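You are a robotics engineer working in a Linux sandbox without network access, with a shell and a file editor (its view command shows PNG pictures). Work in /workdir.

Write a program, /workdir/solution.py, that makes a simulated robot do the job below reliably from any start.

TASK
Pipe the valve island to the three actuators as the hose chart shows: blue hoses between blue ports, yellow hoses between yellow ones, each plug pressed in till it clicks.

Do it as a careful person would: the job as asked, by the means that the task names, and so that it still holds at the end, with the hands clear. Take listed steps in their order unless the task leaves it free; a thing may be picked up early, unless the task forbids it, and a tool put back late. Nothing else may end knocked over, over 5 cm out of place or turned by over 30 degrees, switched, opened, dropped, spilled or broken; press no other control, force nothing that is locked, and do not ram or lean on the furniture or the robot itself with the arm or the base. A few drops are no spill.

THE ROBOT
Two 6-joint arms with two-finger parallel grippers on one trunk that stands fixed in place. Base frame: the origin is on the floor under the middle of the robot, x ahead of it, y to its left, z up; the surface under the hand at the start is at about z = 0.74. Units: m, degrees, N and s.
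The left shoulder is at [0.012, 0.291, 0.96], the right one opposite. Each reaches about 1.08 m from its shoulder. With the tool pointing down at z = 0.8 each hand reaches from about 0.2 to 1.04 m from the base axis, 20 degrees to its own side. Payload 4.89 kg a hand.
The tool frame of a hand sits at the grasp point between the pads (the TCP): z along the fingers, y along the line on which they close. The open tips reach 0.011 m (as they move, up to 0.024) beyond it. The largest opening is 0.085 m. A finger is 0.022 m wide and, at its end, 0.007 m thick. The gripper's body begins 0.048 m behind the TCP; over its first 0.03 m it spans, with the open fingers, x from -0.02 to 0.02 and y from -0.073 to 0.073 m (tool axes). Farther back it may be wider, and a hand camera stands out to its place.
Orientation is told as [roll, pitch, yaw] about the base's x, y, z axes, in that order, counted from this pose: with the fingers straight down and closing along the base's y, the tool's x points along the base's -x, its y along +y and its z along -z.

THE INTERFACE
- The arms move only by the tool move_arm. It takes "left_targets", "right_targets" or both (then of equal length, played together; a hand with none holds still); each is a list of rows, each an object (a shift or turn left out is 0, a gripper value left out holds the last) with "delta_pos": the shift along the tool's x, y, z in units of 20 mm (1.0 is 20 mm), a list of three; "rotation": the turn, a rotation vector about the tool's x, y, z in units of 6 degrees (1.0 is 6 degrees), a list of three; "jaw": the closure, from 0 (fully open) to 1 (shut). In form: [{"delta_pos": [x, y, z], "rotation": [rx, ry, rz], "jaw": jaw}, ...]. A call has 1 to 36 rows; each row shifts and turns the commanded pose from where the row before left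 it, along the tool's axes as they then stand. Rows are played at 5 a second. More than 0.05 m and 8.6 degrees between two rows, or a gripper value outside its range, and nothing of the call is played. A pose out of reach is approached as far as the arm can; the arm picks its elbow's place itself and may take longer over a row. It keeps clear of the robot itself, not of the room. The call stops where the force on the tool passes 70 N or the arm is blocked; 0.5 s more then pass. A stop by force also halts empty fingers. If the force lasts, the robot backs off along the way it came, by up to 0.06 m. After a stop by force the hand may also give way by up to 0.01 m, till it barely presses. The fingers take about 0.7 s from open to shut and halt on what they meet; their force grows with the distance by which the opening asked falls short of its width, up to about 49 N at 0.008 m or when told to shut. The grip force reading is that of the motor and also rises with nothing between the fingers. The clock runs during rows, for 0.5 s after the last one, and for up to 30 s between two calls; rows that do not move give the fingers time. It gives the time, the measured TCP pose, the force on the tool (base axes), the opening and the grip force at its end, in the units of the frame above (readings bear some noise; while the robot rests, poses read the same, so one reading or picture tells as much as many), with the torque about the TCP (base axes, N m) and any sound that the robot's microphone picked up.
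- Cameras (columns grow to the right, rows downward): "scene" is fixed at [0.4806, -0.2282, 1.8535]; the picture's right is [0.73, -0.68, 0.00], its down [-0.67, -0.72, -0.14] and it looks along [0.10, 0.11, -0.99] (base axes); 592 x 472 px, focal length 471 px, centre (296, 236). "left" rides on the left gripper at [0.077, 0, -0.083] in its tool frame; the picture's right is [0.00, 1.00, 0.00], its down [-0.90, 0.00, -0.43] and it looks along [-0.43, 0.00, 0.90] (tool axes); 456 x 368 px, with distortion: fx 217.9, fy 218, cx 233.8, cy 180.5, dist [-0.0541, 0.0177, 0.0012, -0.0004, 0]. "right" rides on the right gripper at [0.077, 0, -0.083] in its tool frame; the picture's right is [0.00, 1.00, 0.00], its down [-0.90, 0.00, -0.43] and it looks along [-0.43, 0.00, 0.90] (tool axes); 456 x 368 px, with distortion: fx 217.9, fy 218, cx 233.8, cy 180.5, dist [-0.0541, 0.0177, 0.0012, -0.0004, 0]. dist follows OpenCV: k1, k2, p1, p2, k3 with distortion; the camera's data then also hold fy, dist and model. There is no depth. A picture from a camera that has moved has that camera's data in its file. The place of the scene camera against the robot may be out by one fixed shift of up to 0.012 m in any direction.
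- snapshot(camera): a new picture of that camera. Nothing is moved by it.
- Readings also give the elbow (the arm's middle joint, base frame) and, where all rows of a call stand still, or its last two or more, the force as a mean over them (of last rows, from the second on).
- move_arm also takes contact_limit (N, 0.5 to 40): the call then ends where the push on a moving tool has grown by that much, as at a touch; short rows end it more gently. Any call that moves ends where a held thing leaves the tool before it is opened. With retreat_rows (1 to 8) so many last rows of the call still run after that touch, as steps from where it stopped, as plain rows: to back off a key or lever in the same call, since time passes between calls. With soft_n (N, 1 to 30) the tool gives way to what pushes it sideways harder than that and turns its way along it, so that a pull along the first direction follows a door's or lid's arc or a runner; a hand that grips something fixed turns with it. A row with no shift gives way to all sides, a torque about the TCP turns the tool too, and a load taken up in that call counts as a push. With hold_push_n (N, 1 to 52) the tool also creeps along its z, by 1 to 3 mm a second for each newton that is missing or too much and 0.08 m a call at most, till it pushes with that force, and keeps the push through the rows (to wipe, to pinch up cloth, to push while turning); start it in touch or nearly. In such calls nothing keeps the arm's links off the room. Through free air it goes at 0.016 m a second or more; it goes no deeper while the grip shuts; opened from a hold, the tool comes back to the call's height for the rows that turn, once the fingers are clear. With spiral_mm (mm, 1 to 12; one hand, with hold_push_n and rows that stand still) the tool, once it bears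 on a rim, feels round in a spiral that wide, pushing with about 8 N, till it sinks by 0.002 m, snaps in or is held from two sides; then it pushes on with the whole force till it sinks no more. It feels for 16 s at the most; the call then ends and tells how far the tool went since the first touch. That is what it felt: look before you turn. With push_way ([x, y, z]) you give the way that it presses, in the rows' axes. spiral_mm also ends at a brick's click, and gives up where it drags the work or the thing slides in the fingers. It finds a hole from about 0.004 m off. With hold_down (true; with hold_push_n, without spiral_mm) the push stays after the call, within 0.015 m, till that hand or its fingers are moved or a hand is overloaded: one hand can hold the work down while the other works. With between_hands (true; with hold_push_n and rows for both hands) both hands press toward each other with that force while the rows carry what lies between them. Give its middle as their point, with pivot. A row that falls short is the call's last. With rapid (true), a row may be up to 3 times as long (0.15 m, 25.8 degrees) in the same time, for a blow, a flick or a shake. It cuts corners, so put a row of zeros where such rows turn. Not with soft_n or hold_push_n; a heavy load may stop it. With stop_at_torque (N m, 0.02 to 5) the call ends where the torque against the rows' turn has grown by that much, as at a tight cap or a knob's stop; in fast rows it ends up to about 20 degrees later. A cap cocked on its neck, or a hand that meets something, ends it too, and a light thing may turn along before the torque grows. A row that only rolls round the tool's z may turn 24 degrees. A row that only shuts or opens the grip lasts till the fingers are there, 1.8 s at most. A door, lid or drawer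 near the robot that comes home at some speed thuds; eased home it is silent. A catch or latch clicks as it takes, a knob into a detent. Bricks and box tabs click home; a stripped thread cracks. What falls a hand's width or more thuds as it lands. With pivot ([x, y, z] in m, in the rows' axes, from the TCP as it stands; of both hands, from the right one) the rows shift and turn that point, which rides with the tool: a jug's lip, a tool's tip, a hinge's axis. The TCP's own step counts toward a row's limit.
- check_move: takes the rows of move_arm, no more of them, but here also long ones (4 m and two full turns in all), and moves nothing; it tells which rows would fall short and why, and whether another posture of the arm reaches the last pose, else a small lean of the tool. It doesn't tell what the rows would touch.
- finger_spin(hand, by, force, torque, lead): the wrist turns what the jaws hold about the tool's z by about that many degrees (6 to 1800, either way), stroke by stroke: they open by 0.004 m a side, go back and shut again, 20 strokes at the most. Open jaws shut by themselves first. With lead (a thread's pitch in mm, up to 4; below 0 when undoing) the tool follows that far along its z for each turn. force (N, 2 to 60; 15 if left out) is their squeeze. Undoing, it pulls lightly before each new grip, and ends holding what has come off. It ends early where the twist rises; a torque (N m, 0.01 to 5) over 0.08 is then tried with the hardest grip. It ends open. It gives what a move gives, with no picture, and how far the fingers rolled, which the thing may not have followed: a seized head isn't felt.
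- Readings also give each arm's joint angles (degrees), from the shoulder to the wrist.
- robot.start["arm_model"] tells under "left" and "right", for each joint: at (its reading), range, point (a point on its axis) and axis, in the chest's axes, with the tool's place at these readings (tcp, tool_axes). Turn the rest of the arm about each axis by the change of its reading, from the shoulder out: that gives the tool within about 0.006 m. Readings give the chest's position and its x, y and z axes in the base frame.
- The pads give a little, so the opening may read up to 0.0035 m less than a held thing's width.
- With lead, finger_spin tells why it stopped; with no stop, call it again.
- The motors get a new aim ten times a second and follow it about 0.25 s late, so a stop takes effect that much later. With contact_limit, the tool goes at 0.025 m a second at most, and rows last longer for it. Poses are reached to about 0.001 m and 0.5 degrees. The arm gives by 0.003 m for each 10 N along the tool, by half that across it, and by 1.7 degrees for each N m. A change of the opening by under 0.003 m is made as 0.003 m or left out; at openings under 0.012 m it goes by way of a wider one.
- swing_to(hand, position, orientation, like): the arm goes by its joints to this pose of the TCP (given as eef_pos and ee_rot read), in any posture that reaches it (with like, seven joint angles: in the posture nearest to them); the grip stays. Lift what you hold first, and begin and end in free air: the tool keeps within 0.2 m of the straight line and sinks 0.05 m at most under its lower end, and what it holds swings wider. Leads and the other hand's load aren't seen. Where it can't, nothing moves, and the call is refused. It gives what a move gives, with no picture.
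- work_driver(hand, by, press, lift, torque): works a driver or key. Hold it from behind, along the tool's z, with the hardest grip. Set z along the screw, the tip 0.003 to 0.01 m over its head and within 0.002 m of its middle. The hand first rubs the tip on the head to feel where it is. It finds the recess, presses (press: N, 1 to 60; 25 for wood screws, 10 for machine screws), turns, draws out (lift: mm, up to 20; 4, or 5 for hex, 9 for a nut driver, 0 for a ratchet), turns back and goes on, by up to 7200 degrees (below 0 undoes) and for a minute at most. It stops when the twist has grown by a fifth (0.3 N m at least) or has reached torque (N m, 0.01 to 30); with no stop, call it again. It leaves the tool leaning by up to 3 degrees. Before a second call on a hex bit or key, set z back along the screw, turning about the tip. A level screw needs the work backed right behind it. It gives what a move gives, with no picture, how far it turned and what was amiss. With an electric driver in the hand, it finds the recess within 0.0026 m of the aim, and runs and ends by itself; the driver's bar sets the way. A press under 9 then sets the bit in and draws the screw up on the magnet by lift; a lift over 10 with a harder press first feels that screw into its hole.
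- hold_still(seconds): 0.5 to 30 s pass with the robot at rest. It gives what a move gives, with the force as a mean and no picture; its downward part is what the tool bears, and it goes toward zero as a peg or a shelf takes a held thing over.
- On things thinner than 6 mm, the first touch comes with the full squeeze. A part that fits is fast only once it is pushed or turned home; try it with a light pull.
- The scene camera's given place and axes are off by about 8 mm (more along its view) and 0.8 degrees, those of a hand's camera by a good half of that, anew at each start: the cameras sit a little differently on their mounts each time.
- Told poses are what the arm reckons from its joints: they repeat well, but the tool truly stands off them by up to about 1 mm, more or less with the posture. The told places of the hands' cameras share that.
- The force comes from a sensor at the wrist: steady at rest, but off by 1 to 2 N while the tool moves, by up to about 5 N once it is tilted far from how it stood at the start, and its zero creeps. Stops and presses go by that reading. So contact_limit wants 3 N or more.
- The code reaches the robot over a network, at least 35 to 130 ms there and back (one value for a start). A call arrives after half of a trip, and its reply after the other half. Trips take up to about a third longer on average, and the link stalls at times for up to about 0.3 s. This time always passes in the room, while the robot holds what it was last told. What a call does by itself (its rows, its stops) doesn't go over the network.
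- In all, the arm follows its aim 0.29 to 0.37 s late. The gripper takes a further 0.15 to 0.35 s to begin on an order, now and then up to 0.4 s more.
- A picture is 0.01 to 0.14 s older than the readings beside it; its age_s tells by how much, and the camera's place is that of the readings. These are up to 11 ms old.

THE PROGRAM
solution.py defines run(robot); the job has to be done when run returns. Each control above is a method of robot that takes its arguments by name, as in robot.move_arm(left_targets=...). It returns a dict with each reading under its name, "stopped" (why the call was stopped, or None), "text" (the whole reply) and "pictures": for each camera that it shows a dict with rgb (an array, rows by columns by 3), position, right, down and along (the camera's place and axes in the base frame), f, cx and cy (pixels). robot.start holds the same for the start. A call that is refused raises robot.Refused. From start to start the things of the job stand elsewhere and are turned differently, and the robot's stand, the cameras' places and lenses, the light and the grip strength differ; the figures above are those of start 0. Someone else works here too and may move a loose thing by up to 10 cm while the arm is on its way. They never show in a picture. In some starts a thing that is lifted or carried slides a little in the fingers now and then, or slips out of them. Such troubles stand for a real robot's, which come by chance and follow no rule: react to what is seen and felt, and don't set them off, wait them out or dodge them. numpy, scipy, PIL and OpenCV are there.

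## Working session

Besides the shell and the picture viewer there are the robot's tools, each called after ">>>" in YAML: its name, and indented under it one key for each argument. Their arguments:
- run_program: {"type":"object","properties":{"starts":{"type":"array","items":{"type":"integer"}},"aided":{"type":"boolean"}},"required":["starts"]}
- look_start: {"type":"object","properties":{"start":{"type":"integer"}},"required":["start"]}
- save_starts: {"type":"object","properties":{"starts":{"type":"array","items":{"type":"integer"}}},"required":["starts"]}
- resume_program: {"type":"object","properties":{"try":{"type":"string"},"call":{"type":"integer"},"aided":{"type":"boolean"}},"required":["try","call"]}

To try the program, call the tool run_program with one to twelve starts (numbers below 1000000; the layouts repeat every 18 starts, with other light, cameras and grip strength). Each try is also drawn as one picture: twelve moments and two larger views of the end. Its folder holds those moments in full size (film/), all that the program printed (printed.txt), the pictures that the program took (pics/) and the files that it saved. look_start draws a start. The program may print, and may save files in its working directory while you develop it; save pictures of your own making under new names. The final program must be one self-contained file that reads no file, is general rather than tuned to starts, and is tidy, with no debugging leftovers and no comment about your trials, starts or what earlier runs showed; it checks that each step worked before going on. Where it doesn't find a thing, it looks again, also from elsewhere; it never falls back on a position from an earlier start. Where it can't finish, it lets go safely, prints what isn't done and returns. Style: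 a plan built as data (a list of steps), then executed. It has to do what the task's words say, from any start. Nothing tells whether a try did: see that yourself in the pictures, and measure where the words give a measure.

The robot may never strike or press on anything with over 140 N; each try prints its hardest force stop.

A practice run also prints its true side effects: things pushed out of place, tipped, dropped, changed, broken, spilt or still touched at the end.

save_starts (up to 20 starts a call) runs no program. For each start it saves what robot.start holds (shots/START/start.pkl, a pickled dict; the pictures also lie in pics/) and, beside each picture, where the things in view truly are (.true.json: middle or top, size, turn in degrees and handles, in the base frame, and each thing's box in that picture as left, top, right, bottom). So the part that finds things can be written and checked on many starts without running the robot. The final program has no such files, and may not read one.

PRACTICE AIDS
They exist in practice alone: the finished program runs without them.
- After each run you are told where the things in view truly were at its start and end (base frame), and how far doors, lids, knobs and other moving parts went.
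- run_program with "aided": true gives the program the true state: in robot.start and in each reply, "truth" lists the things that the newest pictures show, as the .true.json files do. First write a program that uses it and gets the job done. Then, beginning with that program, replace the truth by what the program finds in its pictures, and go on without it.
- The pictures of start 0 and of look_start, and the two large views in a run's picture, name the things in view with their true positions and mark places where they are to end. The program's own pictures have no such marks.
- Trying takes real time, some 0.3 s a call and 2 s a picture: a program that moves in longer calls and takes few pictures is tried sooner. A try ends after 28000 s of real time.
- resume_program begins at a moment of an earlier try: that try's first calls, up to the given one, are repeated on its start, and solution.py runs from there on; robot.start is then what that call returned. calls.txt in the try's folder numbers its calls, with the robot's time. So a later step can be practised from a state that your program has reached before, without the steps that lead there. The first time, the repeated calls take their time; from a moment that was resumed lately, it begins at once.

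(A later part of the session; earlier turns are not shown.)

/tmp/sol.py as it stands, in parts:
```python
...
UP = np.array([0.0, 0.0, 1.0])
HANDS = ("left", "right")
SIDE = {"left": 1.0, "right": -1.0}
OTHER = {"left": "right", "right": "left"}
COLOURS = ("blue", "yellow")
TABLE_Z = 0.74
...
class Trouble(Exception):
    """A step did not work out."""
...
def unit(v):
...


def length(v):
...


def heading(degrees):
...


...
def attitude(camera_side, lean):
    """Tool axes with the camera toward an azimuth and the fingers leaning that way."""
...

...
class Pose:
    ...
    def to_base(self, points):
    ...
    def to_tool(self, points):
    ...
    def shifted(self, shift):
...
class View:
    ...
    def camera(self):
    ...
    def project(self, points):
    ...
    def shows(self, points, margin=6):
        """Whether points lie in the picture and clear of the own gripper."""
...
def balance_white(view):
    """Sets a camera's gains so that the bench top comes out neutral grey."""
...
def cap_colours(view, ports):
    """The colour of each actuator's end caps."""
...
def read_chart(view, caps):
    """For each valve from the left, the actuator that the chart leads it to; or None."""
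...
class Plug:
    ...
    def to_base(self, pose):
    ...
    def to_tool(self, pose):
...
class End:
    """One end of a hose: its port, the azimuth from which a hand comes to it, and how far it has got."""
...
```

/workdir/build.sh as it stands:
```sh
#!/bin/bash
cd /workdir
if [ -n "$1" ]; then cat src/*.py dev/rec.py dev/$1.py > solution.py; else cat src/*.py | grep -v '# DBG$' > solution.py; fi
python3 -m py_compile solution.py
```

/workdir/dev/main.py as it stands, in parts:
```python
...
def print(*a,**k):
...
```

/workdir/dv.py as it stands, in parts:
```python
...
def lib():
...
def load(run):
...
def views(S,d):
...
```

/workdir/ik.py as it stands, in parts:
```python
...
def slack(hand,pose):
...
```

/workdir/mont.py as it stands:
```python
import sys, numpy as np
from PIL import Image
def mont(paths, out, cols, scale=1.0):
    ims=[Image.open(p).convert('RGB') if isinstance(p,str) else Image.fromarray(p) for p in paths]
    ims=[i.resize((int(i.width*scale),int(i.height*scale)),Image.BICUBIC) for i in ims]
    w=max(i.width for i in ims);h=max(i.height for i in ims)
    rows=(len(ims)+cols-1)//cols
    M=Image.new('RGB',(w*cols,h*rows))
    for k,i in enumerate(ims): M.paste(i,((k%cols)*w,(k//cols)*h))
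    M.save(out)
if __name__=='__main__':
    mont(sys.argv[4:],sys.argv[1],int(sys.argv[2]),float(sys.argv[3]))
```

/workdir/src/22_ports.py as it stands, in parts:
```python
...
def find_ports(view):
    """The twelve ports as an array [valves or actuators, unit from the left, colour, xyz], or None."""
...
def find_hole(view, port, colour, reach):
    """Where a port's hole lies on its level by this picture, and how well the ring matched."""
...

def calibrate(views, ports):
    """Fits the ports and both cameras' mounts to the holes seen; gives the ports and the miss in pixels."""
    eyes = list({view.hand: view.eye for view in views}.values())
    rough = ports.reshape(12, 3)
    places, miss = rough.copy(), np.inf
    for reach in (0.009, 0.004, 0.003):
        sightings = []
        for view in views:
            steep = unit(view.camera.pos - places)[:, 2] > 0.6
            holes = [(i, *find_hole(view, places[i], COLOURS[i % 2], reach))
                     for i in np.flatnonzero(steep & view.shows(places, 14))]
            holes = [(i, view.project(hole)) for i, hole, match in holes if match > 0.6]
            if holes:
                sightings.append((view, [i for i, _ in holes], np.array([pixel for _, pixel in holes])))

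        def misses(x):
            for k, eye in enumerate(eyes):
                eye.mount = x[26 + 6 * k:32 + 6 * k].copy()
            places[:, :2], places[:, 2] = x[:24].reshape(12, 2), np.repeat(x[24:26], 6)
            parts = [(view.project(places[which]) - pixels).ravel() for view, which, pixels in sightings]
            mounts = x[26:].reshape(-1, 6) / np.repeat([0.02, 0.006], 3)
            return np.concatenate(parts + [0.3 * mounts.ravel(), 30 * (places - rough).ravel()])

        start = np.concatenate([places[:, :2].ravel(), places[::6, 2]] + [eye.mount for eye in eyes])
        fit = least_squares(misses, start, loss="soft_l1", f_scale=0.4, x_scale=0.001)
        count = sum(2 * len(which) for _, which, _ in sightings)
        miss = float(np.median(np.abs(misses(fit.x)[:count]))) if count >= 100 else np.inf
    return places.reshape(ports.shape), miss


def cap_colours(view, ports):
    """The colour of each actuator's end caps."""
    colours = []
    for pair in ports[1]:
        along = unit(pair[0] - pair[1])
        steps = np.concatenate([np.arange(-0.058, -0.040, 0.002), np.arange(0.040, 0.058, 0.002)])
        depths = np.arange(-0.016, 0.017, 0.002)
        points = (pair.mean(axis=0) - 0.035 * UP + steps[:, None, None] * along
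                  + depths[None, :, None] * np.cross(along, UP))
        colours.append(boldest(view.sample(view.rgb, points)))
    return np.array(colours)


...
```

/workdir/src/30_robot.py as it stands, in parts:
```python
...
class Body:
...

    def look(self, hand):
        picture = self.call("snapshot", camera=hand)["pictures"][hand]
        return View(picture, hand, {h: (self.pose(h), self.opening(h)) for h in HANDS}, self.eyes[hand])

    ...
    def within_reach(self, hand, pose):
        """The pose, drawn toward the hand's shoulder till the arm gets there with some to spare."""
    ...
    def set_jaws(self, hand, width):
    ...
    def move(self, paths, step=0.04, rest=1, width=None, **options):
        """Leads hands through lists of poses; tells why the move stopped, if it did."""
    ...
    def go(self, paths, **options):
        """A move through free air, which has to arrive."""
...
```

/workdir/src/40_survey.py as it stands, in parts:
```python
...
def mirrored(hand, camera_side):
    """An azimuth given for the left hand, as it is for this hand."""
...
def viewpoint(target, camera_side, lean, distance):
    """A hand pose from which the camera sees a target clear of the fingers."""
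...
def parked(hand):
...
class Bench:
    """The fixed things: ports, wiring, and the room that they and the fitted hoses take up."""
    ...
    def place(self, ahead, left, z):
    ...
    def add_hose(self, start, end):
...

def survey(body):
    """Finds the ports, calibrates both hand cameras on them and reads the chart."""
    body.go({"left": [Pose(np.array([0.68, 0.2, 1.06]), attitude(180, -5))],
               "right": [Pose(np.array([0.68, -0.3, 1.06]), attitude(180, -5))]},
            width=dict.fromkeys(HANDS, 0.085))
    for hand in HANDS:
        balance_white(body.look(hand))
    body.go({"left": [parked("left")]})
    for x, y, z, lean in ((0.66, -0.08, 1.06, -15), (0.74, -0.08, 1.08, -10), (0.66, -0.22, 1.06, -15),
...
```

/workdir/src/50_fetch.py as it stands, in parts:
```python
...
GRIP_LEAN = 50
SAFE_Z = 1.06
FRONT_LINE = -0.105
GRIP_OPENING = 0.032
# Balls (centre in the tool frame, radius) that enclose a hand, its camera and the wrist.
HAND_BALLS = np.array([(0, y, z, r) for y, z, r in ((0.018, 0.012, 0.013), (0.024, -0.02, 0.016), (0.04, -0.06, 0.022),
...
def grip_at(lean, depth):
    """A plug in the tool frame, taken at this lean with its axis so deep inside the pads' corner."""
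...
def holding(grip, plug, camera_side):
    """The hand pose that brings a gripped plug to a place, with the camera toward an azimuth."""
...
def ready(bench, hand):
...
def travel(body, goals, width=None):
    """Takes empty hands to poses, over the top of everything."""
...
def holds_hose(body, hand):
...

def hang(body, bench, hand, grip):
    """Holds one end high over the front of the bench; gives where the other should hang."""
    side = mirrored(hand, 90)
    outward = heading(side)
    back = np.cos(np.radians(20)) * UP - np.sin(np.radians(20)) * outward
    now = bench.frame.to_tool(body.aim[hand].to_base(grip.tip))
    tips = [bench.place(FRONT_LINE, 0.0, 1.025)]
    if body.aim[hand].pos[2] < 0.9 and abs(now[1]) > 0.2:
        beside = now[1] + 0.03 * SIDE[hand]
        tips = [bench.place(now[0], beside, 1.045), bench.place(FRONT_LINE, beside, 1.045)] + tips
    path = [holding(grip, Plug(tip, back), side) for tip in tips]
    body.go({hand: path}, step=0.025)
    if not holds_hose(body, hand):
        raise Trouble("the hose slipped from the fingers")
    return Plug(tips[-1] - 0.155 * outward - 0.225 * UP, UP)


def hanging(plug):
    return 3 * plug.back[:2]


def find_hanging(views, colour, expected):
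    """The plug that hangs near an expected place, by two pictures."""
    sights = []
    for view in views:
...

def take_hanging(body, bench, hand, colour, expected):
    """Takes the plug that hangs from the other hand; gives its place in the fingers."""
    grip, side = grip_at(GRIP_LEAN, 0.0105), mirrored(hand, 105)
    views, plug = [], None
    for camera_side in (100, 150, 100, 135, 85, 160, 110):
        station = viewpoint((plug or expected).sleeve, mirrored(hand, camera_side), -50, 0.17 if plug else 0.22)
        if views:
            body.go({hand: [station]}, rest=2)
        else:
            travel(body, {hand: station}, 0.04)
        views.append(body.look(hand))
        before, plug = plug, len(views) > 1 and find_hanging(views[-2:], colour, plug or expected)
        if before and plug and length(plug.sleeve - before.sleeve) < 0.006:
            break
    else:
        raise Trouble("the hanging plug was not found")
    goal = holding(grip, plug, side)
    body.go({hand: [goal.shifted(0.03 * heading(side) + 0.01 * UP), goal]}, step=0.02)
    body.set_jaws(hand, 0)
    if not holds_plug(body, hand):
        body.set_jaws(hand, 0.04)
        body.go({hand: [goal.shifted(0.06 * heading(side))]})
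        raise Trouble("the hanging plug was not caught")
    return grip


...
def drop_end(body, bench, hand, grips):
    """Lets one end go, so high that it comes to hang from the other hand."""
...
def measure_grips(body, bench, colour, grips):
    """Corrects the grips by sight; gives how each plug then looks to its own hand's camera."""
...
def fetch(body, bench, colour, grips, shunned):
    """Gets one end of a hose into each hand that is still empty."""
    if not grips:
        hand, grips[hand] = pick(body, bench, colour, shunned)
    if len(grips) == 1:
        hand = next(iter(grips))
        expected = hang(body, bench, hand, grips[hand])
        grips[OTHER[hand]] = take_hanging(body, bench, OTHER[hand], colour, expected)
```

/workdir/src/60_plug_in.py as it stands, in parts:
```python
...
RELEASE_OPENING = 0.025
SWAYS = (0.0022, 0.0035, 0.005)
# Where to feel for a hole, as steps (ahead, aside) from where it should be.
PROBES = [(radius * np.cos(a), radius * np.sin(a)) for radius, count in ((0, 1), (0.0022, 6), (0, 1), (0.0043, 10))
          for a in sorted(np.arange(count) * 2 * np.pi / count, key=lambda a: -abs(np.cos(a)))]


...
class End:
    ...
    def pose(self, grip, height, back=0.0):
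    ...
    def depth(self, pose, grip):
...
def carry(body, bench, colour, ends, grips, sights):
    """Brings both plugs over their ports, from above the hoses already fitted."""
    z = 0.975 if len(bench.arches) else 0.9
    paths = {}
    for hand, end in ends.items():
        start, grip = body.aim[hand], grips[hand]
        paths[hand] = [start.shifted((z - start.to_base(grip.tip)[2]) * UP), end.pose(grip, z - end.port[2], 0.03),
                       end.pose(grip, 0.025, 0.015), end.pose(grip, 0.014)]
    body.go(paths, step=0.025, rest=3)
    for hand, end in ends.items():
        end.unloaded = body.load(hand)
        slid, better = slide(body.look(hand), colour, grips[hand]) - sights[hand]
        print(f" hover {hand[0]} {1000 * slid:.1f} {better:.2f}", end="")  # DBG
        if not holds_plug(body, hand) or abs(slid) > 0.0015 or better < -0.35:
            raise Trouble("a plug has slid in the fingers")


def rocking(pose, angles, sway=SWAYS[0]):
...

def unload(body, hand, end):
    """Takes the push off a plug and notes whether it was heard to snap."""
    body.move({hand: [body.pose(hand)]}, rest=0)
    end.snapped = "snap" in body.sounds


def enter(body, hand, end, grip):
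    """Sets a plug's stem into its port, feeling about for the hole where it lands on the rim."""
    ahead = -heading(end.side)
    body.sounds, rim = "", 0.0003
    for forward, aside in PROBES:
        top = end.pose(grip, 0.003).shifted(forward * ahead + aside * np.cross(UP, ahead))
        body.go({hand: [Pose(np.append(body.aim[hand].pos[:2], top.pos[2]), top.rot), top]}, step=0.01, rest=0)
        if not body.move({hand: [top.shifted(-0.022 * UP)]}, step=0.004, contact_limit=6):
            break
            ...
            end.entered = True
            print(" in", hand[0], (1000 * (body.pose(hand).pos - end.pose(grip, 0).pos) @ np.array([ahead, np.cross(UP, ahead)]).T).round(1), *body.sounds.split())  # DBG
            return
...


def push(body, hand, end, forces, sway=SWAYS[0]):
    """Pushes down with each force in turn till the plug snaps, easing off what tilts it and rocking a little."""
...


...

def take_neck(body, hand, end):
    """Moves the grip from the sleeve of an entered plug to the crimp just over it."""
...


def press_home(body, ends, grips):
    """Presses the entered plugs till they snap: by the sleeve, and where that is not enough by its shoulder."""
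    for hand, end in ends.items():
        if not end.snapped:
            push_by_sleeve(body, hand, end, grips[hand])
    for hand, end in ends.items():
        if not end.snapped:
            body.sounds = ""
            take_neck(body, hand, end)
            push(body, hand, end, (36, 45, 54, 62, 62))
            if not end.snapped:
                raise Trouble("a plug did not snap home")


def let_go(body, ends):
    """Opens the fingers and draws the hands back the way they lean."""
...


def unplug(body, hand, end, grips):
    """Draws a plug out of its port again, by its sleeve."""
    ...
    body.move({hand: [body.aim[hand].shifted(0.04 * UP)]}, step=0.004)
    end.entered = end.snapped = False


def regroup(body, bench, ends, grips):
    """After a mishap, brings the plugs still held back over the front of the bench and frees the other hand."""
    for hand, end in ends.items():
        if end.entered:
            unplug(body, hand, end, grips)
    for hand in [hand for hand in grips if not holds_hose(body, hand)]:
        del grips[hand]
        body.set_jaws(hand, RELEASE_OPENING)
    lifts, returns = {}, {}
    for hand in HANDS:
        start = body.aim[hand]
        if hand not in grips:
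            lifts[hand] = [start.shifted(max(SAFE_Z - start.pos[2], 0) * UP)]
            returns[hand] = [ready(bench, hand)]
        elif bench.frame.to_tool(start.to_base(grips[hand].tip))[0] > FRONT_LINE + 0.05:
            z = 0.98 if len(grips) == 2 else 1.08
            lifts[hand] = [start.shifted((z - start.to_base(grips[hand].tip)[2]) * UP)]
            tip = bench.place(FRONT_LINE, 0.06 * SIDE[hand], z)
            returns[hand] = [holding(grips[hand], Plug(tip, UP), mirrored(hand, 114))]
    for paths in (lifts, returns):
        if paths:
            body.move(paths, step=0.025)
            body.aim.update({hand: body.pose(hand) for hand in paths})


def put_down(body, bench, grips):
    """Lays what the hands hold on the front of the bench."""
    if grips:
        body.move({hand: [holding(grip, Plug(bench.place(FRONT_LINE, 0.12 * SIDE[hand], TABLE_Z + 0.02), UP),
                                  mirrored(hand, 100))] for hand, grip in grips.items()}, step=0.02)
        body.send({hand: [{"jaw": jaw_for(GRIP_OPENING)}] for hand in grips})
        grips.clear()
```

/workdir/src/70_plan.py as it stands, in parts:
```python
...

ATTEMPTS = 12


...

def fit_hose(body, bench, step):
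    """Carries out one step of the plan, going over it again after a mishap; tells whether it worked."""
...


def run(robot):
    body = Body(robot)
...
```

View /workdir/v/b.png

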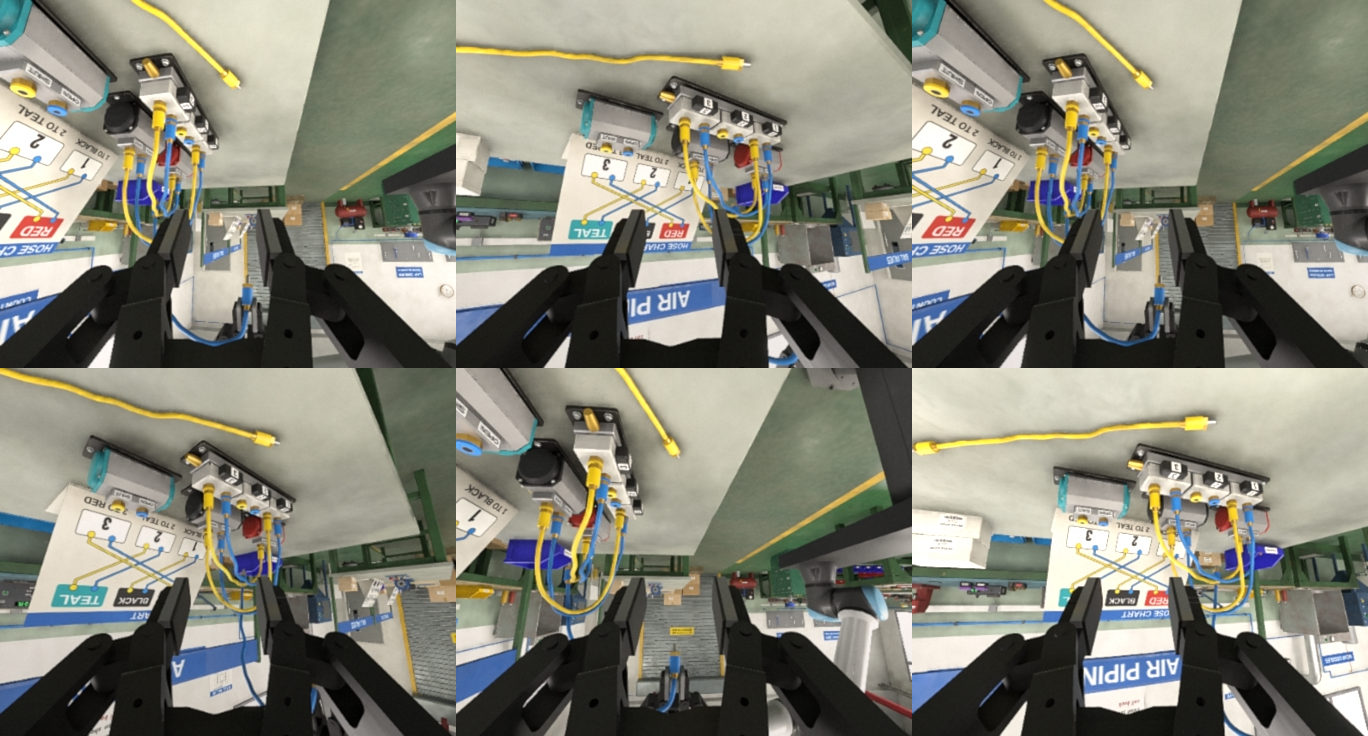

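```bash
cd /workdir && python3 - <<'E'
from dv import *
import os,re
for run in sorted(r for r in os.listdir('runs') if r[:3] in('021','022','023')):
    txt=open(f'runs/{run}/log.txt').read()
    d=pickle.load(open(f'runs/{run}/rec.pkl','rb'))
    for m in re.finditer(r'<STOP ([^>]*?) ?@(\d+)>',txt):
        c=int(m.group(2)); before=[e for e in d['log'] if e['call']<c][-1]; after=[e for e in d['log'] if e['call']>c][0]
        print(run,c,m.group(1)[11:62],'| after',before['who'][2],before['call'],'| next',after['who'][2],after['call'])
E
grep -h -B1 -A3 "STOP.*force" runs/023_start{3,7,12}/log.txt | cut -c1-220; grep -h -B0 "sits badly" runs/023*/log.txt | cut -c1-200
```

```text
 depth 7.0 neck 0.0089 35N/0.8 28N/5.2 r snap
 neck 0.0089 31N/0.1 34N/0.6 45N/0.6 44N/1.3 54N/1.4<STOP stopped in row 5 (left hand): the force on the tool passed i @117> 2N/5.6 l snap
blue hose of valve 3 146.4 122
 pick left 50 [0.622 0.245] 90
 grip l 15.8 fwd -0.1 up -0.3 2deg m0.86 grip r 13.9 fwd -1.7 up 1.6 2deg m0.83 hover r 0.3 0.01 hover l -0.5 -0.06 [1.0 0.9] [3.5 5.2] in r [0.6 0.6]
--
 depth 12.7 26N/2.3 28N/3.5 l
 depth 8.6 neck 0.0081 36N/0.2 32N/2.4<STOP stopped in row 3 (left hand): the force on the tool passed i @163> 2N/3.7 l snap
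blue hose of valve 1 234.8 168
 pick left 50 [0.666 0.284] 76
 grip l 16.0 fwd 1.4 up 0.3 0deg m0.91 grip r 14.0 fwd -2.7 up 1.8 3deg m0.92 hover l -0.2 0.07 hover r 0.3 0.04 [4.4 5.5] in l [ 1.1 -0.1]
--
 depth 5.8 neck 0.0084 31N/0.4 34N/0.7 42N/0.8 38N/5.1 l snap
 neck 0.0141 neck 0.0084 37N/1.7<STOP stopped in row 3 (right hand): the force on the tool passed  @401> 0N/3.5 46N/5.6 40N/8.7 r snap
yellow hose of valve 2 629.4 408
 pick left 20 [0.658 0.057] 86
 grip l 16.0 fwd -2.2 up 1.1 1deg m0.99 grip r 14.1 fwd 0.3 up -1.3 2deg m0.99yellow hose of valve 2: a plug sits badly in the fingers
 grip l 16.0 fwd -2.2 up 1.1 1deg m0.99 grip r 14.1 fwd 0.3 up -1.3 2deg m0.99yellow hose of valve 2: a plug sits badly in the fingers
--
 grip l 16.0 fwd 0.1 up 0.1 0deg m0.91 grip r 13.6 fwd -2.3 up -1.3 2deg m0.92blue hose of valve 2: a plug sits badly in the fingers
--
 grip l 16.1 fwd 2.1 up -0.2 1deg m0.93 grip r 13.7 fwd 2.2 up -2.5 3deg m0.93blue hose of valve 2: a plug sits badly in the fingers
--
 grip l 15.8 fwd 2.2 up 0.2 1deg m0.92 grip r 15.8 fwd -0.6 up -0.8 1deg m0.92blue hose of valve 2: a plug sits badly in the fingers
--
 grip l 15.5 fwd -1.7 up 2.2 1deg m0.98 grip r 15.8 fwd 0.7 up 0.7 0deg m0.98yellow hose of valve 2: a plug sits badly in the fingersTraceback (most recent call last):
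  File "<stdin>", line 4, in <module>
FileNotFoundError: [Errno 2] No such file or directory: 'runs/021_start0/log.txt'
```

```bash
cd /workdir && python3 - <<'E'
from dv import *
import os,re
for run in sorted(r for r in os.listdir('runs') if r[:3] in('022','023')):
    txt=open(f'runs/{run}/log.txt').read()
    d=pickle.load(open(f'runs/{run}/rec.pkl','rb'))
    for m in re.finditer(r'<STOP ([^>]*?) ?@(\d+)>',txt):
        c=int(m.group(2)); before=[e for e in d['log'] if e['call']<c][-1]; after=[e for e in d['log'] if e['call']>c][0]
        print(run,c,m.group(1)[11:62],'| after',before['who'][2],before['call'],'| next',after['who'][2],after['call'])
E
cat runs/023_start7/log.txt | cut -c1-250 | head -24; grep -c . runs/023*/log.txt; grep -h -o "depth [0-9.]*" runs/023_start{2,3,7,9,11,12,14,16}/log.txt | cut -d' ' -f2 | sort -n | head -20 | tr '\n' ' '
```

```text
022_start10 312 row 8 (right hand): the held thing left the tool; | after look 311 | next look 318
022_start15 152 row 4 (right hand): the held thing left the tool; | after look 151 | next look 158
022_start15 165 row 9 (right hand): the held thing left the tool; | after look 162 | next look 171
022_start15 377 row 7 (right hand): the held thing left the tool; | after look 323 | next look 383
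022_start15 618 row 10 (right hand): the held thing left the tool | after look 613 | next look 624
022_start15 681 row 5 (right hand): the force on the tool passed  | after look 656 | next look 689
022_start8 435 row 4 (left hand): the held thing left the tool;  | after look 434 | next look 441
023_start11 80 row 8 (right hand): the held thing left the tool; | after look 79 | next look 86
023_start11 317 row 4 (left hand): the held thing left the tool;  | after look 312 | next look 323
023_start12 401 row 3 (right hand): the force on the tool passed  | after look 332 | next look 407
023_start3 117 row 5 (left hand): the force on the tool passed i | after look 88 | next look 121
023_start7 163 row 3 (left hand): the force on the tool passed i | after look 143 | next look 167
yellow hose of valve 3 43.1 52
 pick right 50 [ 0.679 -0.53 ] 294
 grip l 16.0 fwd 1.0 up 1.1 0deg m0.97 grip r 16.0 fwd -1.9 up 0.7 3deg m0.98 hover r 0.3 0.03 hover l 0.6 0.04 [5.1 7.3] in r [-0.1  0.1]
 [6.4 6.4] in l [ 1. -1.]
 25N/3.2 28N/5.1 r
 depth 11.8 29N/1.3 22N/6.6 l snap
 depth 12.7 neck 0.0081 39N/0.2 31N/2.2 r snap
blue hose of valve 3 137.8 109
 pick left 50 [0.699 0.367] 77
 grip l 16.0 fwd 3.5 up 1.1 0deg m0.92 grip r 14.0 fwd -1.6 up -0.0 2deg m0.92 hover r 0.1 -0.02 hover l -0.1 0.03 [4.1 6.4] in r [0.  0.2]
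 [3.9 5.7] in l [ 0.9 -0.5]
 30N/0.9 21N/6.4 r snap
 depth 12.7 26N/2.3 28N/3.5 l
 depth 8.6 neck 0.0081 36N/0.2 32N/2.4<STOP stopped in row 3 (left hand): the force on the tool passed i @163> 2N/3.7 l snap
blue hose of valve 1 234.8 168
 pick left 50 [0.666 0.284] 76
 grip l 16.0 fwd 1.4 up 0.3 0deg m0.91 grip r 14.0 fwd -2.7 up 1.8 3deg m0.92 hover l -0.2 0.07 hover r 0.3 0.04 [4.4 5.5] in l [ 1.1 -0.1]
 [1.4 1.4] [1.6 1.5] [5.3 6.7] in r [-1.2  0. ]
 24N/2.2 24N/5.7 l
 depth 10.8 28N/1.8 27N/2.5 r
 depth 9.0 neck 0.0056 neck 0.0084 l snap
 neck 0.0084 36N/0.2 27N/4.4 r snap
yellow hose of valve 1 340.8 233
 pick right 50 [ 0.574 -0.511] 268
runs/023_start11/log.txt:51
runs/023_start12/log.txt:47
runs/023_start14/log.txt:47
runs/023_start16/log.txt:48
runs/023_start17/log.txt:160
runs/023_start2/log.txt:44
runs/023_start3/log.txt:49
runs/023_start7/log.txt:46
runs/023_start9/log.txt:43
4.7 4.9 5.8 6.1 6.2 6.3 6.6 6.9 7.0 7.2 7.3 7.3 7.3 7.4 7.5 7.6 7.8 7.8 7.8 7.8 
```

```bash
cd /workdir && tail -14 runs/023_start9/log.txt | cut -c1-250; python3 - <<'E'
from dv import *
import os
for run in sorted(r for r in os.listdir('runs') if r[:3] in('022','023')):
    d=pickle.load(open(f'runs/{run}/rec.pkl','rb'))
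    z=[t['centre'][2] for t in d.get('end') or [] if 'plug' in t['name']]
    print(run,sorted(z),[t.get('tilt') for t in d.get('end') or [] if 'plug' in t['name']])
E
```

```text
 pick left 50 [0.621 0.394] 90
 grip l 16.1 fwd -0.5 up -0.2 1deg m0.92 grip r 13.9 fwd -2.5 up -3.5 4deg m0.93 hover l 0.1 0.02 hover r -0.2 0.06 [4.1 4.3] in l [0.1 0.2]
 [4.6 5.1] in r [-0.9 -0.7]
 21N/3.6 27N/5.3 l
 depth 8.9 19N/5.6 25N/8.6 r snap
 depth 13.3 neck 0.0084 33N/0.2 34N/0.7 35N/4.9 l snap
yellow hose of valve 2 500.9 332
 pick right 50 [ 0.619 -0.423] 268
 grip l 13.9 fwd -1.8 up 0.4 1deg m0.98 grip r 16.1 fwd 1.6 up -2.3 0deg m0.98 hover l 1.2 0.10 hover r -0.3 -0.09 [4.5 6.5] in l [ 0.1 -0.5]
 [3.5 4.0] in r [-0.9  0. ]
 24N/1.6 22N/5.9 l snap
 depth 12.2 22N/3.4 27N/4.5 r
 depth 7.8 neck 0.0084 32N/0.8 34N/3.2 44N/3.4 41N/5.4 r snap
done: all plugs were heard to snap home
022_start1 [0.806, 0.806, 0.806, 0.806, 0.806, 0.834, 0.834, 0.834, 0.834, 0.834] [1, 1, 1, 0, 1, 1, 0, 1, 0, 1]
022_start10 [0.806, 0.806, 0.806, 0.806, 0.806, 0.834, 0.834, 0.834, 0.834, 0.834] [1, 1, 0, 0, 0, 0, 1, 1, 1, 1]
022_start13 [0.806, 0.806, 0.806, 0.806, 0.806, 0.834, 0.834, 0.834, 0.834, 0.834] [0, 0, 0, 1, 0, 1, 1, 0, 0, 1]
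022_start15 [0.806, 0.806, 0.806, 0.806, 0.806, 0.834, 0.834, 0.834, 0.834, 0.834] [0, 1, 0, 0, 1, 1, 1, 0, 1, 1]
022_start17 [0.806, 0.806, 0.806, 0.806, 0.806, 0.834, 0.834, 0.834, 0.834, 0.835] [0, 1, 1, 0, 1, 1, 0, 1, 1, 1]
022_start5 [0.806, 0.806, 0.806, 0.806, 0.806, 0.834, 0.834, 0.834, 0.834, 0.834] [0, 0, 0, 0, 0, 1, 0, 1, 1, 1]
022_start6 [0.806, 0.806, 0.806, 0.806, 0.806, 0.834, 0.834, 0.834, 0.834, 0.834] [0, 1, 0, 1, 1, 1, 0, 0, 0, 0]
022_start8 [0.806, 0.806, 0.806, 0.806, 0.807, 0.834, 0.834, 0.834, 0.834, 0.834] [0, 0, 1, 1, 0, 1, 0, 0, 1, 0]
023_start11 [0.806, 0.806, 0.806, 0.806, 0.807, 0.834, 0.834, 0.834, 0.834, 0.835] [1, 1, 1, 0, 1, 0, 0, 1, 0, 0]
023_start12 [0.806, 0.806, 0.806, 0.806, 0.806, 0.834, 0.834, 0.834, 0.834, 0.835] [1, 0, 1, 1, 1, 1, 1, 1, 1, 1]
023_start14 [0.806, 0.806, 0.806, 0.806, 0.807, 0.834, 0.834, 0.834, 0.834, 0.834] [0, 1, 1, 1, 1, 1, 0, 0, 0, 0]
023_start16 [0.806, 0.806, 0.806, 0.806, 0.806, 0.834, 0.834, 0.834, 0.834, 0.834] [1, 1, 1, 0, 1, 0, 1, 1, 1, 1]
023_start17 [0.76, 0.793, 0.806, 0.806, 0.806, 0.806, 0.834, 0.834, 0.834, 0.834] [31, 32, 1, 1, 1, 1, 0, 0, 1, 1]
023_start2 [0.806, 0.806, 0.806, 0.806, 0.807, 0.834, 0.834, 0.834, 0.835, 0.835] [0, 0, 0, 0, 1, 1, 1, 1, 0, 1]
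023_start3 [0.806, 0.806, 0.806, 0.806, 0.806, 0.834, 0.834, 0.834, 0.834, 0.834] [0, 1, 1, 1, 0, 0, 0, 0, 1, 1]
023_start7 [0.806, 0.806, 0.806, 0.806, 0.806, 0.808, 0.834, 0.834, 0.834, 0.835] [1, 1, 1, 1, 1, 1, 1, 1, 1, 0]
023_start9 [0.806, 0.806, 0.806, 0.806, 0.808, 0.834, 0.834, 0.834, 0.834, 0.834] [1, 1, 0, 0, 1, 0, 0, 0, 1, 0]
```

```bash
cd /workdir && python3 - <<'E'
def sub(f,a,b):
    s=open(f).read(); assert s.count(a)==1,(f,a); open(f,'w').write(s.replace(a,b))
f='src/22_ports.py'
s=open(f).read()
a=s.index('def calibrate'); b=s.index('def cap_colours')
s=s[:a]+'''def calibrate(views, ports):
    """Fits both cameras' mounts and the ports, as roughly found in the first view, to the holes seen.

    Gives the ports and, for each, the number of pictures that bear it out."""
    eyes = list({view.hand: view.eye for view in views}.values())
    rough = ports.reshape(12, 3)
    places, rough_pixels = rough.copy(), views[0].project(rough)
    for reach in (0.014, 0.009, 0.004, 0.003):
        sightings = []
        for view in views:
            steep = unit(view.camera.pos - places)[:, 2] > 0.6
            holes = [(i, *find_hole(view, places[i], COLOURS[i % 2], reach))
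                     for i in np.flatnonzero(steep & view.shows(places, 14))]
            holes = [(i, view.project(hole)) for i, hole, match in holes if match > 0.6]
            if holes:
                sightings.append((view, [i for i, _ in holes], np.array([pixel for _, pixel in holes])))

        def misses(x):
            for k, eye in enumerate(eyes):
                eye.mount = x[26 + 6 * k:32 + 6 * k].copy()
            places[:, :2], places[:, 2] = x[:24].reshape(12, 2), np.repeat(x[24:26], 6)
            parts = [(view.project(places[which]) - pixels).ravel() for view, which, pixels in sightings]
            mounts = x[26:].reshape(-1, 6) / np.repeat([0.02, 0.006], 3)
            return np.concatenate(parts + [0.3 * mounts.ravel(), 30 * (places - rough)[:, 2],
                                           0.04 * (views[0].project(places) - rough_pixels).ravel()])

        start = np.concatenate([places[:, :2].ravel(), places[::6, 2]] + [eye.mount for eye in eyes])
        misses(least_squares(misses, start, loss="soft_l1", f_scale=0.4, x_scale=0.001).x)
    support = np.zeros(12, int)
    for view, which, pixels in sightings:
        support[which] += np.linalg.norm(view.project(places[which]) - pixels, axis=1) < 1.0
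    return places.reshape(ports.shape), support


'''+s[b:]
open(f,'w').write(s)
E
cat > t9.py <<'E'
from dv import *
import os,time
S=lib()
for run in sorted(r for r in os.listdir('runs') if r[:3] in(sys.argv[1:])):
    d=load(run); V=[v for v in views(S,d) if 'survey' in v.e['who']]
    for v in V: v.eye.mount[:]=0
    ov=V[2]; p=S.find_ports(ov); k=2
    while p is None: k+=1; ov=V[k]; p=S.find_ports(ov)
    t=time.time()
    fit,sup=S.calibrate([ov]+V[k+2:],p)
    # truth from the layout's regular geometry
    T=np.array([t['centre'] for t in d.get('end') or [] if 'plug' in t['name']])
    e=[]
    for q in fit.reshape(12,3):
        if len(T):
            j=np.linalg.norm(T[:,:2]-q[:2],axis=1).argmin()
            if S.length(T[j,:2]-q[:2])<.015: e.append(1000*(q-T[j])[:2])
    print(run,'%.1fs'%(time.time()-t),sup,'vs old max %.1f'%(1000*np.abs(fit-d['ports']).max()),'err mean',np.mean(e,0).round(1) if e else '','max',np.abs(e).max().round(1) if e else '',fit[:,0,0,2])
E
python3 t9.py 021 022 023
```

```text
021_start0 1.9s [ 8  9 10 11  9  7  3  4 11 11  3  2] vs old max 0.1 err mean  max  [0.7959 0.8241]
021_start4 1.6s [ 7  9 10  8  8  7  3  3 11 11  3  3] vs old max 0.2 err mean  max  [0.7962 0.8241]
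022_start1 1.7s [ 7  9 11 11  9  7  3  3 10 11  3  2] vs old max 0.2 err mean [-0.8 -1.5] max 1.7 [0.7962 0.8238]
022_start10 1.8s [ 8  9 11 11  9  7  3  4 11 11  3  3] vs old max 0.1 err mean [-0.1 -0.6] max 1.2 [0.7958 0.8239]
022_start13 1.5s [ 8  9 11 11  8  6  2  3  9  7  2  2] vs old max 0.2 err mean [-0.7 -0.6] max 1.1 [0.7965 0.8244]
022_start15 1.5s [ 7 10 11 11 10  7  2  2  7  8  2  2] vs old max 0.2 err mean [0.9 0.6] max 1.3 [0.797  0.8252]
022_start17 1.6s [ 8  8 11 10  9  6  2  2  8  9  4  2] vs old max 0.2 err mean [0.9 0.3] max 1.1 [0.7965 0.8245]
022_start5 1.6s [ 7  9 10 11  8  6  4  4 11  8  2  2] vs old max 0.1 err mean [-1.1  0.1] max 1.8 [0.7966 0.8246]
022_start6 1.7s [ 8  9 10 10  9  7  2  3 11 11  2  2] vs old max 0.3 err mean [ 0.8 -0.1] max 1.2 [0.796  0.8242]
022_start8 1.8s [ 7  9 11 10  9  7  2  3 11 11  3  3] vs old max 0.2 err mean [0.4 1.1] max 1.7 [0.7957 0.8236]
023_start11 1.8s [ 8  9 11 10  9  7  3  5 11 11  2  3] vs old max 0.2 err mean [ 0.3 -1.1] max 1.7 [0.7964 0.8246]
023_start12 1.7s [ 8  9 10  9  9  6  4  4 10 10  2  2] vs old max 0.2 err mean [-1.3  1.1] max 1.9 [0.7965 0.8241]
023_start14 1.7s [ 7  9 11 11  9  7  3  3 11 10  3  3] vs old max 0.4 err mean [0.5 0.1] max 0.6 [0.7962 0.8242]
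023_start16 1.6s [ 8  9 10  9  9  7  2  4 10 11  2  2] vs old max 0.2 err mean [1.1 0. ] max 1.8 [0.7966 0.8244]
023_start17 1.8s [ 8  8 11 10  9  6  2  2  8  9  4  2] vs old max 9.0 err mean [1.  0.4] max 1.2 [0.7963 0.8243]
023_start2 1.7s [ 8  9 11 11  9  7  3  3 11 11  3  2] vs old max 0.2 err mean [ 0.5 -0.7] max 1.2 [0.7957 0.8238]
023_start3 1.8s [ 8  9 10 10  8  7  4  4  9 10  3  2] vs old max 0.1 err mean [ 0.6 -0.5] max 1.0 [0.7963 0.8245]
023_start7 1.8s [ 7  9 10 11  9  7  2  3 10 11  2  2] vs old max 0.1 err mean [ 0.4 -0.3] max 1.2 [0.796  0.8241]
023_start9 1.6s [ 8  9 11 11  9  7  2  3 10  9  3  2] vs old max 0.3 err mean [-1.  -0.1] max 1.6 [0.797  0.8248]
```

```bash
cd /workdir && python3 - <<'E'
def sub(f,a,b):
    s=open(f).read(); assert s.count(a)==1,(f,a); open(f,'w').write(s.replace(a,b))
def between(f,a,b,new):
    s=open(f).read(); i=s.index(a); j=s.index(b,i) if b else len(s); open(f,'w').write(s[:i]+new+s[j:])

f='src/40_survey.py'
between(f,'def survey(body):',None,'''def find_roughly(body):
    """Looks for the ports from above; gives the picture and the ports' rough places."""
    body.go({hand: [Pose(np.array([0.68, 0.25 * SIDE[hand] - 0.05, 1.06]), attitude(180, -5))] for hand in HANDS},
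            width=dict.fromkeys(HANDS, 0.085))
    for hand in HANDS:
        balance_white(body.look(hand))
    body.go({"left": [parked("left")]})
    for x, y, z, lean in ((0.66, -0.08, 1.06, -15), (0.74, -0.08, 1.08, -10), (0.66, -0.22, 1.06, -15),
                          (0.66, 0.08, 1.06, -15), (0.6, -0.08, 1.15, -15), (0.74, -0.18, 1.04, -5),
                          (0.74, 0.02, 1.04, -5)):
        body.go({"right": [Pose(np.array([x, y, z]), attitude(180, lean))]})
        overview = body.look("right")
        ports = find_ports(overview)
        if ports is not None:
            return overview, ports
    raise Trouble("the ports were not found")


def find_wiring(body, overview, ports):
    """Looks at the chart behind the actuators till it can be read."""
    caps = cap_colours(overview, ports)
    for back, aside, lean in ((0.14, 0.0, -38), (0.1, 0.1, -40), (0.1, -0.1, -40), (0.05, 0.0, -30)):
        body.go({"right": [Pose(ports.mean(axis=(0, 1, 2)) + [-back, aside, 0.29], attitude(180, lean))]})
        wiring = read_chart(body.look("right"), caps)
        if wiring:
            return wiring
    raise Trouble("the chart could not be read")


def measure_ports(body, overview, ports):
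    """Looks at the ports from many sides with both cameras, till each port is borne out by several pictures."""
    views = [overview]
    for further in (0.0, 0.03, -0.02):
        for hand in ("right", "left"):
            middle, outer = ports.mean(axis=(0, 1, 2)), ports[1, 0 if hand == "left" else 2].mean(axis=0)
            for target, aside, side, lean, distance in (
                    (middle, 0.02, 180, -3, 0.25), (middle, 0.0, 230, -12, 0.2), (middle, -0.04, 170, -32, 0.19),
                    (middle, 0.07, 105, -27, 0.19), (middle, 0.04, 125, 0, 0.21),
                    (outer, 0.0, 150, -10, 0.2), (outer, 0.0, 105, -25, 0.19)):
                station = viewpoint(target + [0, aside * SIDE[hand], 0], mirrored(hand, side), lean, distance + further)
                body.go({hand: [body.within_reach(hand, station)]}, rest=2)
                views.append(body.look(hand))
            body.go({hand: [parked(hand)]})
        fitted, support = calibrate(views, ports)
        print(" support", support)  # DBG
        if support.min() >= 3:
            return fitted
        again = find_ports(overview)
        ports = ports if again is None else again
    raise Trouble("the ports could not be measured")


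def survey(body):
    """Finds the ports, reads the chart, and calibrates both hand cameras on the ports."""
    overview, ports = find_roughly(body)
    wiring = find_wiring(body, overview, ports)
    return Bench(measure_ports(body, overview, ports), wiring)
''')

f='src/30_robot.py'
sub(f,'''    def look(self, hand):''','''    def heard(self, sound):
        """Whether the microphone has picked up this sound since the last asking."""
        sounds, self.sounds = self.sounds, ""
        return sound in sounds

    def look(self, hand):''')

f='src/50_fetch.py'
between(f,'def hang(body','def hanging(plug)','''def hang(body, bench, hand, grip):
    """Holds one end high over the front of the bench; gives where the other should hang."""
    side = mirrored(hand, 90)
    outward = heading(side)
    back = np.cos(np.radians(20)) * UP - np.sin(np.radians(20)) * outward
    tip = body.aim[hand].to_base(grip.tip)
    ahead, left, _ = bench.frame.to_tool(tip)
    tips = [bench.place(FRONT_LINE, 0.0, HANG_Z)]
    if tip[2] > HANG_Z + 0.05:
        tips.insert(0, bench.place(FRONT_LINE, 0.0, tip[2]))
    elif tip[2] < 0.88 and abs(left) > 0.2:
        tips = [bench.place(x, left + 0.03 * SIDE[hand], HANG_Z + 0.02) for x in (ahead, FRONT_LINE)] + tips
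    body.go({hand: [holding(grip, Plug(tip, back), side) for tip in tips]}, step=0.025)
    if not holds_hose(body, hand):
        raise Trouble("the hose slipped from the fingers")
    return Plug(tips[-1] - 0.155 * outward - 0.225 * UP, UP)


def raised(body, hand, grip, z):
    """A hand's pose, lifted till the tip of its plug is at this height."""
    return body.aim[hand].shifted((z - body.aim[hand].to_base(grip.tip)[2]) * UP)


''')
between(f,'def take_hanging(body','    goal = holding(grip, plug, side)','''def sight_hanging(body, hand, colour, expected):
    """Looks at the hanging plug from several sides till two findings agree; gives it or None."""
    views, plug = [], None
    for camera_side in (100, 150, 100, 135, 85, 160, 110):
        station = viewpoint((plug or expected).sleeve, mirrored(hand, camera_side), -50, 0.17 if plug else 0.22)
        if views:
            body.go({hand: [station]}, rest=2)
        else:
            travel(body, {hand: station}, 0.04)
        views.append(body.look(hand))
        before, plug = plug, len(views) > 1 and find_hanging(views[-2:], colour, plug or expected)
        if before and plug and length(plug.sleeve - before.sleeve) < 0.006:
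            return plug
    return None


def take_hanging(body, hand, plug):
    """Takes the plug that hangs from the other hand; gives its place in the fingers."""
    grip, side = grip_at(GRIP_LEAN, 0.0105), mirrored(hand, 105)
''')
sub(f,'''        expected = hang(body, bench, hand, grips[hand])
        grips[OTHER[hand]] = take_hanging(body, bench, OTHER[hand], colour, expected)''','''        plug = sight_hanging(body, OTHER[hand], colour, hang(body, bench, hand, grips[hand]))
        if plug is None:
            body.go({hand: [raised(body, hand, grips[hand], CLEAR_Z)]}, step=0.02)
            raise Trouble("the other end does not hang free")
        grips[OTHER[hand]] = take_hanging(body, OTHER[hand], plug)''')
sub(f,'''SAFE_Z = 1.06
''','''SAFE_Z = 1.06
HANG_Z = 1.025
CLEAR_Z = 1.22
''')

f='src/60_plug_in.py'
sub(f,'''        start, grip = body.aim[hand], grips[hand]
        paths[hand] = [start.shifted((z - start.to_base(grip.tip)[2]) * UP), end.pose(grip, z - end.port[2], 0.03),''',
'''        grip = grips[hand]
        paths[hand] = [raised(body, hand, grip, z), end.pose(grip, z - end.port[2], 0.03),''')
between(f,'def unload(','def enter(','''def listen(body, end):
    end.snapped = body.heard("snap") or end.snapped


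def unload(body, hand, end):
    """Takes the push off a plug."""
    body.move({hand: [body.pose(hand)]}, rest=0)
    listen(body, end)


''')
sub(f,'''    ahead = -heading(end.side)
    body.sounds, rim = "", 0.0003
''','''    ahead, rim = -heading(end.side), 0.0003
''')
sub(f,'''.round(1), *body.sounds.split())  # DBG''','''.round(1), "snap" * end.snapped)  # DBG''')
between(f,'def push(body','def take_neck','''def press(body, hand, end, wanted, angles, sway):
    """Bears down with about this force, easing off what tilts the plug and rocking toward these azimuths."""
    force, torque = body.load(hand) - end.unloaded
    tilting = torque + np.cross(body.pose(hand).pos - end.port, force)
    ease = np.clip(0.006 * np.cross(tilting, UP), -0.002, 0.002)
    goal = body.aim[hand].shifted(ease - GIVE * (wanted - force[2]) * UP)
    body.move({hand: rocking(goal, angles, sway)}, step=2.3 * sway)
    listen(body, end)


def push(body, hand, end, forces, sway=SWAYS[0]):
    """Presses with each force in turn till the plug snaps, and then settles it on the bottom of its port."""
    start = body.pose(hand).pos[2]
    for wanted, angles in itertools.product(forces, ((), (0, 90, 45, 135))):
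        if end.snapped or start - body.pose(hand).pos[2] > 0.011:
            break
        press(body, hand, end, wanted, angles, sway)
        print(f" {(body.load(hand) - end.unloaded)[0, 2]:.0f}N/{1000 * (start - body.pose(hand).pos[2]):.1f}", end="")  # DBG
    if end.snapped:
        press(body, hand, end, SLEEVE_FORCE, (0, 90), SWAYS[0])
        print(f" snap {(body.load(hand) - end.unloaded)[0, 2]:.0f}N/{1000 * (start - body.pose(hand).pos[2]):.1f}", end="")  # DBG
    unload(body, hand, end)
    print("", hand[0])  # DBG


def push_by_sleeve(body, hand, end, grip):
    """Pushes an entered plug on till it snaps or is deep enough to stand by itself."""
    for sway in SWAYS:
        push(body, hand, end, (SLEEVE_FORCE,), sway)
        print(f" depth {1000 * end.depth(body.pose(hand), grip):.1f}", end="")  # DBG
        if end.snapped or end.depth(body.pose(hand), grip) > 0.005:
            return
    raise Trouble("a plug is stuck at the mouth of its port")


''')
between(f,'def press_home','def let_go','''def press_home(body, ends, grips):
    """Presses the entered plugs till they snap: by the sleeve, and where that is not enough by its shoulder."""
    for hand, end in ends.items():
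        push_by_sleeve(body, hand, end, grips[hand])
    for hand, end in ends.items():
        if not end.snapped:
            take_neck(body, hand, end)
            push(body, hand, end, NECK_FORCES)
            if not end.snapped:
                raise Trouble("a plug did not snap home")


''')
sub(f,'''SWAYS = (0.0022, 0.0035, 0.005)
''','''SWAYS = (0.0022, 0.0035, 0.005)
SLEEVE_FORCE = 30
NECK_FORCES = (36, 45, 54, 62, 62)
GIVE = 0.00053  # of arm and pads together, in m per N
''')
sub(f,'''    end.entered = end.snapped = False
''','''    body.heard("snap")
    end.entered = end.snapped = False
''')
between(f,'def regroup',None,'''def regroup(body, bench, ends, grips):
    """After a mishap, gets the plugs still held clear of the ports and the empty hands out of the way."""
    for hand, end in ends.items():
        if end.entered:
            unplug(body, hand, end, grips)
    for hand in [hand for hand in grips if not holds_hose(body, hand)]:
        del grips[hand]
        body.set_jaws(hand, RELEASE_OPENING)
    lifts, returns = {}, {}
    for hand in HANDS:
        start = body.aim[hand]
        if hand not in grips:
            lifts[hand] = [start.shifted(max(SAFE_Z - start.pos[2], 0) * UP)]
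            returns[hand] = [ready(bench, hand)]
        elif bench.frame.to_tool(start.to_base(grips[hand].tip))[0] > FRONT_LINE + 0.05:
            lifts[hand] = [raised(body, hand, grips[hand], 0.98 if len(grips) == 2 else CLEAR_Z)]
            if len(grips) == 2:
                tip = bench.place(FRONT_LINE, 0.06 * SIDE[hand], 0.98)
                returns[hand] = [holding(grips[hand], Plug(tip, UP), mirrored(hand, 114))]
    for paths in (lifts, returns):
        if paths:
            body.move(paths, step=0.025)
            body.aim.update({hand: body.pose(hand) for hand in paths})


def put_down(body, bench, grips):
    """Lays the hose that the hands hold along the front of the bench."""
    try:
        if len(grips) == 2:
            drop_end(body, bench, next(iter(grips)), grips)
        for hand, grip in grips.items():
            travel(body, {OTHER[hand]: ready(bench, OTHER[hand])})
            hang(body, bench, hand, grip)
            side = mirrored(hand, 90)
            lying_down = holding(grip, Plug(bench.place(FRONT_LINE, 0.22 * SIDE[hand], TABLE_Z), -heading(side)), side)
            body.go({hand: [lying_down.shifted(0.06 * UP)]}, step=0.025)
            body.move({hand: [lying_down.shifted(0.015 * UP)]}, step=0.005, contact_limit=5)
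    except Trouble as trouble:
        print(f"while laying a hose down: {trouble}")
    for hand in list(grips):
        body.set_jaws(hand, GRIP_OPENING)
        del grips[hand]
''')

f='src/70_plan.py'
sub(f,'ATTEMPTS = 12\n','ROUNDS = 4\nATTEMPTS = 4\n')
between(f,'def fit_hose','def run(','''def attempt(body, bench, step, grips, shunned):
    """Goes through a step once, from whatever the hands hold; tells whether both plugs are home."""
    try:
        fetch(body, bench, step.colour, grips, shunned)
        sights = measure_grips(body, bench, step.colour, grips)
        carry(body, bench, step.colour, step.ends, grips, sights)
        for hand, end in step.ends.items():
            enter(body, hand, end, grips[hand])
        press_home(body, step.ends, grips)
    except Trouble as trouble:
        print(f"{step.name}: {trouble}")
        print(" at call", body.robot.calls)  # DBG
        regroup(body, bench, step.ends, grips)
        return False
    let_go(body, step.ends)
    bench.add_hose(*(end.port for end in step.ends.values()))
    return True


def fit_hose(body, bench, step):
    """Carries out a step; after several mishaps it lays the hose down and begins anew."""
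    print(step.name, body.reply["t"], body.robot.calls)  # DBG
    grips, shunned = {}, []
    for _ in range(ROUNDS):
        if any(attempt(body, bench, step, grips, shunned) for _ in range(ATTEMPTS)):
            return True
        put_down(body, bench, grips)
    return False


''')
E
./build.sh main; sed -n 1,200p ik.py | head -50
```

```text
import numpy as np
def slack(hand,pose):
    sg=1 if hand=='left' else -1
    W=pose.pos-0.242*pose.rot[:,2]-[0.06,0.42*sg,0.96]
    r=np.hypot(*W[:2]); a=np.arctan2(W[1],W[0])+sg*np.arcsin(0.1333/r)
    rad=np.array([np.cos(a),np.sin(a),0]); n=np.cross([0,0,1.],rad)
    ax=np.cross(pose.rot[:,2],n); s=np.linalg.norm(ax); ax/=s
    P=W-0.0997*ax
    return 0.817-np.hypot(P@rad,P[2]), np.degrees(np.arcsin(min(s,1)))
```

```bash
cd /workdir && python3 - <<'E'
from dv import *
from ik import slack
S=lib()
for run in ['023_start17','022_start15','023_start12','023_start9','022_start5']:
    d=load(run); b=S.Bench(d['ports'],d['wiring']); g=S.grip_at(50,.007); P=d['ports']
    out=[]
    for hand,port,side in (('right',P[0,2,0],170),('left',P[1,0,1],102),('left',P[0,0,0],170),('right',P[1,1,0],102),('left',P[0,1,1],170),('right',P[1,2,0],102)):
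        e=S.End(port,S.mirrored(hand,side))
        out.append([round(1000*slack(hand,e.pose(g,z-port[2]))[0]) for z in (.83,.99,1.22)])
    o=[]
    for hand in S.HANDS:
        side=S.mirrored(hand,90); back=np.cos(.349)*S.UP-np.sin(.349)*S.heading(side)
        o.append([round(1000*slack(hand,S.holding(g,S.Plug(b.place(S.FRONT_LINE,0,z),back),side))[0]) for z in (1.025,1.22)])
        ly=S.holding(g,S.Plug(b.place(S.FRONT_LINE,.22*S.SIDE[hand],.755),-S.heading(side)),side)
        o.append(round(1000*slack(hand,ly)[0]))
    print(run,out,o)
E
```

```text
023_start17 [[301, 267, 151], [111, 77, -24], [220, 191, 86], [118, 83, -20], [152, 124, 28], [145, 105, -6]] [[91, -14], 96, [171, 53], 219]
022_start15 [[234, 203, 97], [73, 40, -58], [205, 176, 73], [57, 26, -69], [144, 117, 22], [85, 49, -53]] [[76, -28], 91, [114, 5], 149]
023_start12 [[435, 390, 248], [175, 140, 33], [233, 202, 95], [236, 192, 70], [149, 121, 24], [229, 180, 54]] [[105, -1], 91, [276, 137], 361]
023_start9 [[257, 225, 116], [133, 96, -11], [275, 242, 130], [92, 60, -38], [216, 186, 82], [133, 96, -11]] [[138, 26], 163, [138, 26], 164]
022_start5 [[435, 390, 248], [174, 139, 32], [232, 201, 94], [236, 192, 70], [149, 120, 23], [229, 180, 54]] [[104, -1], 90, [276, 137], 361]
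```

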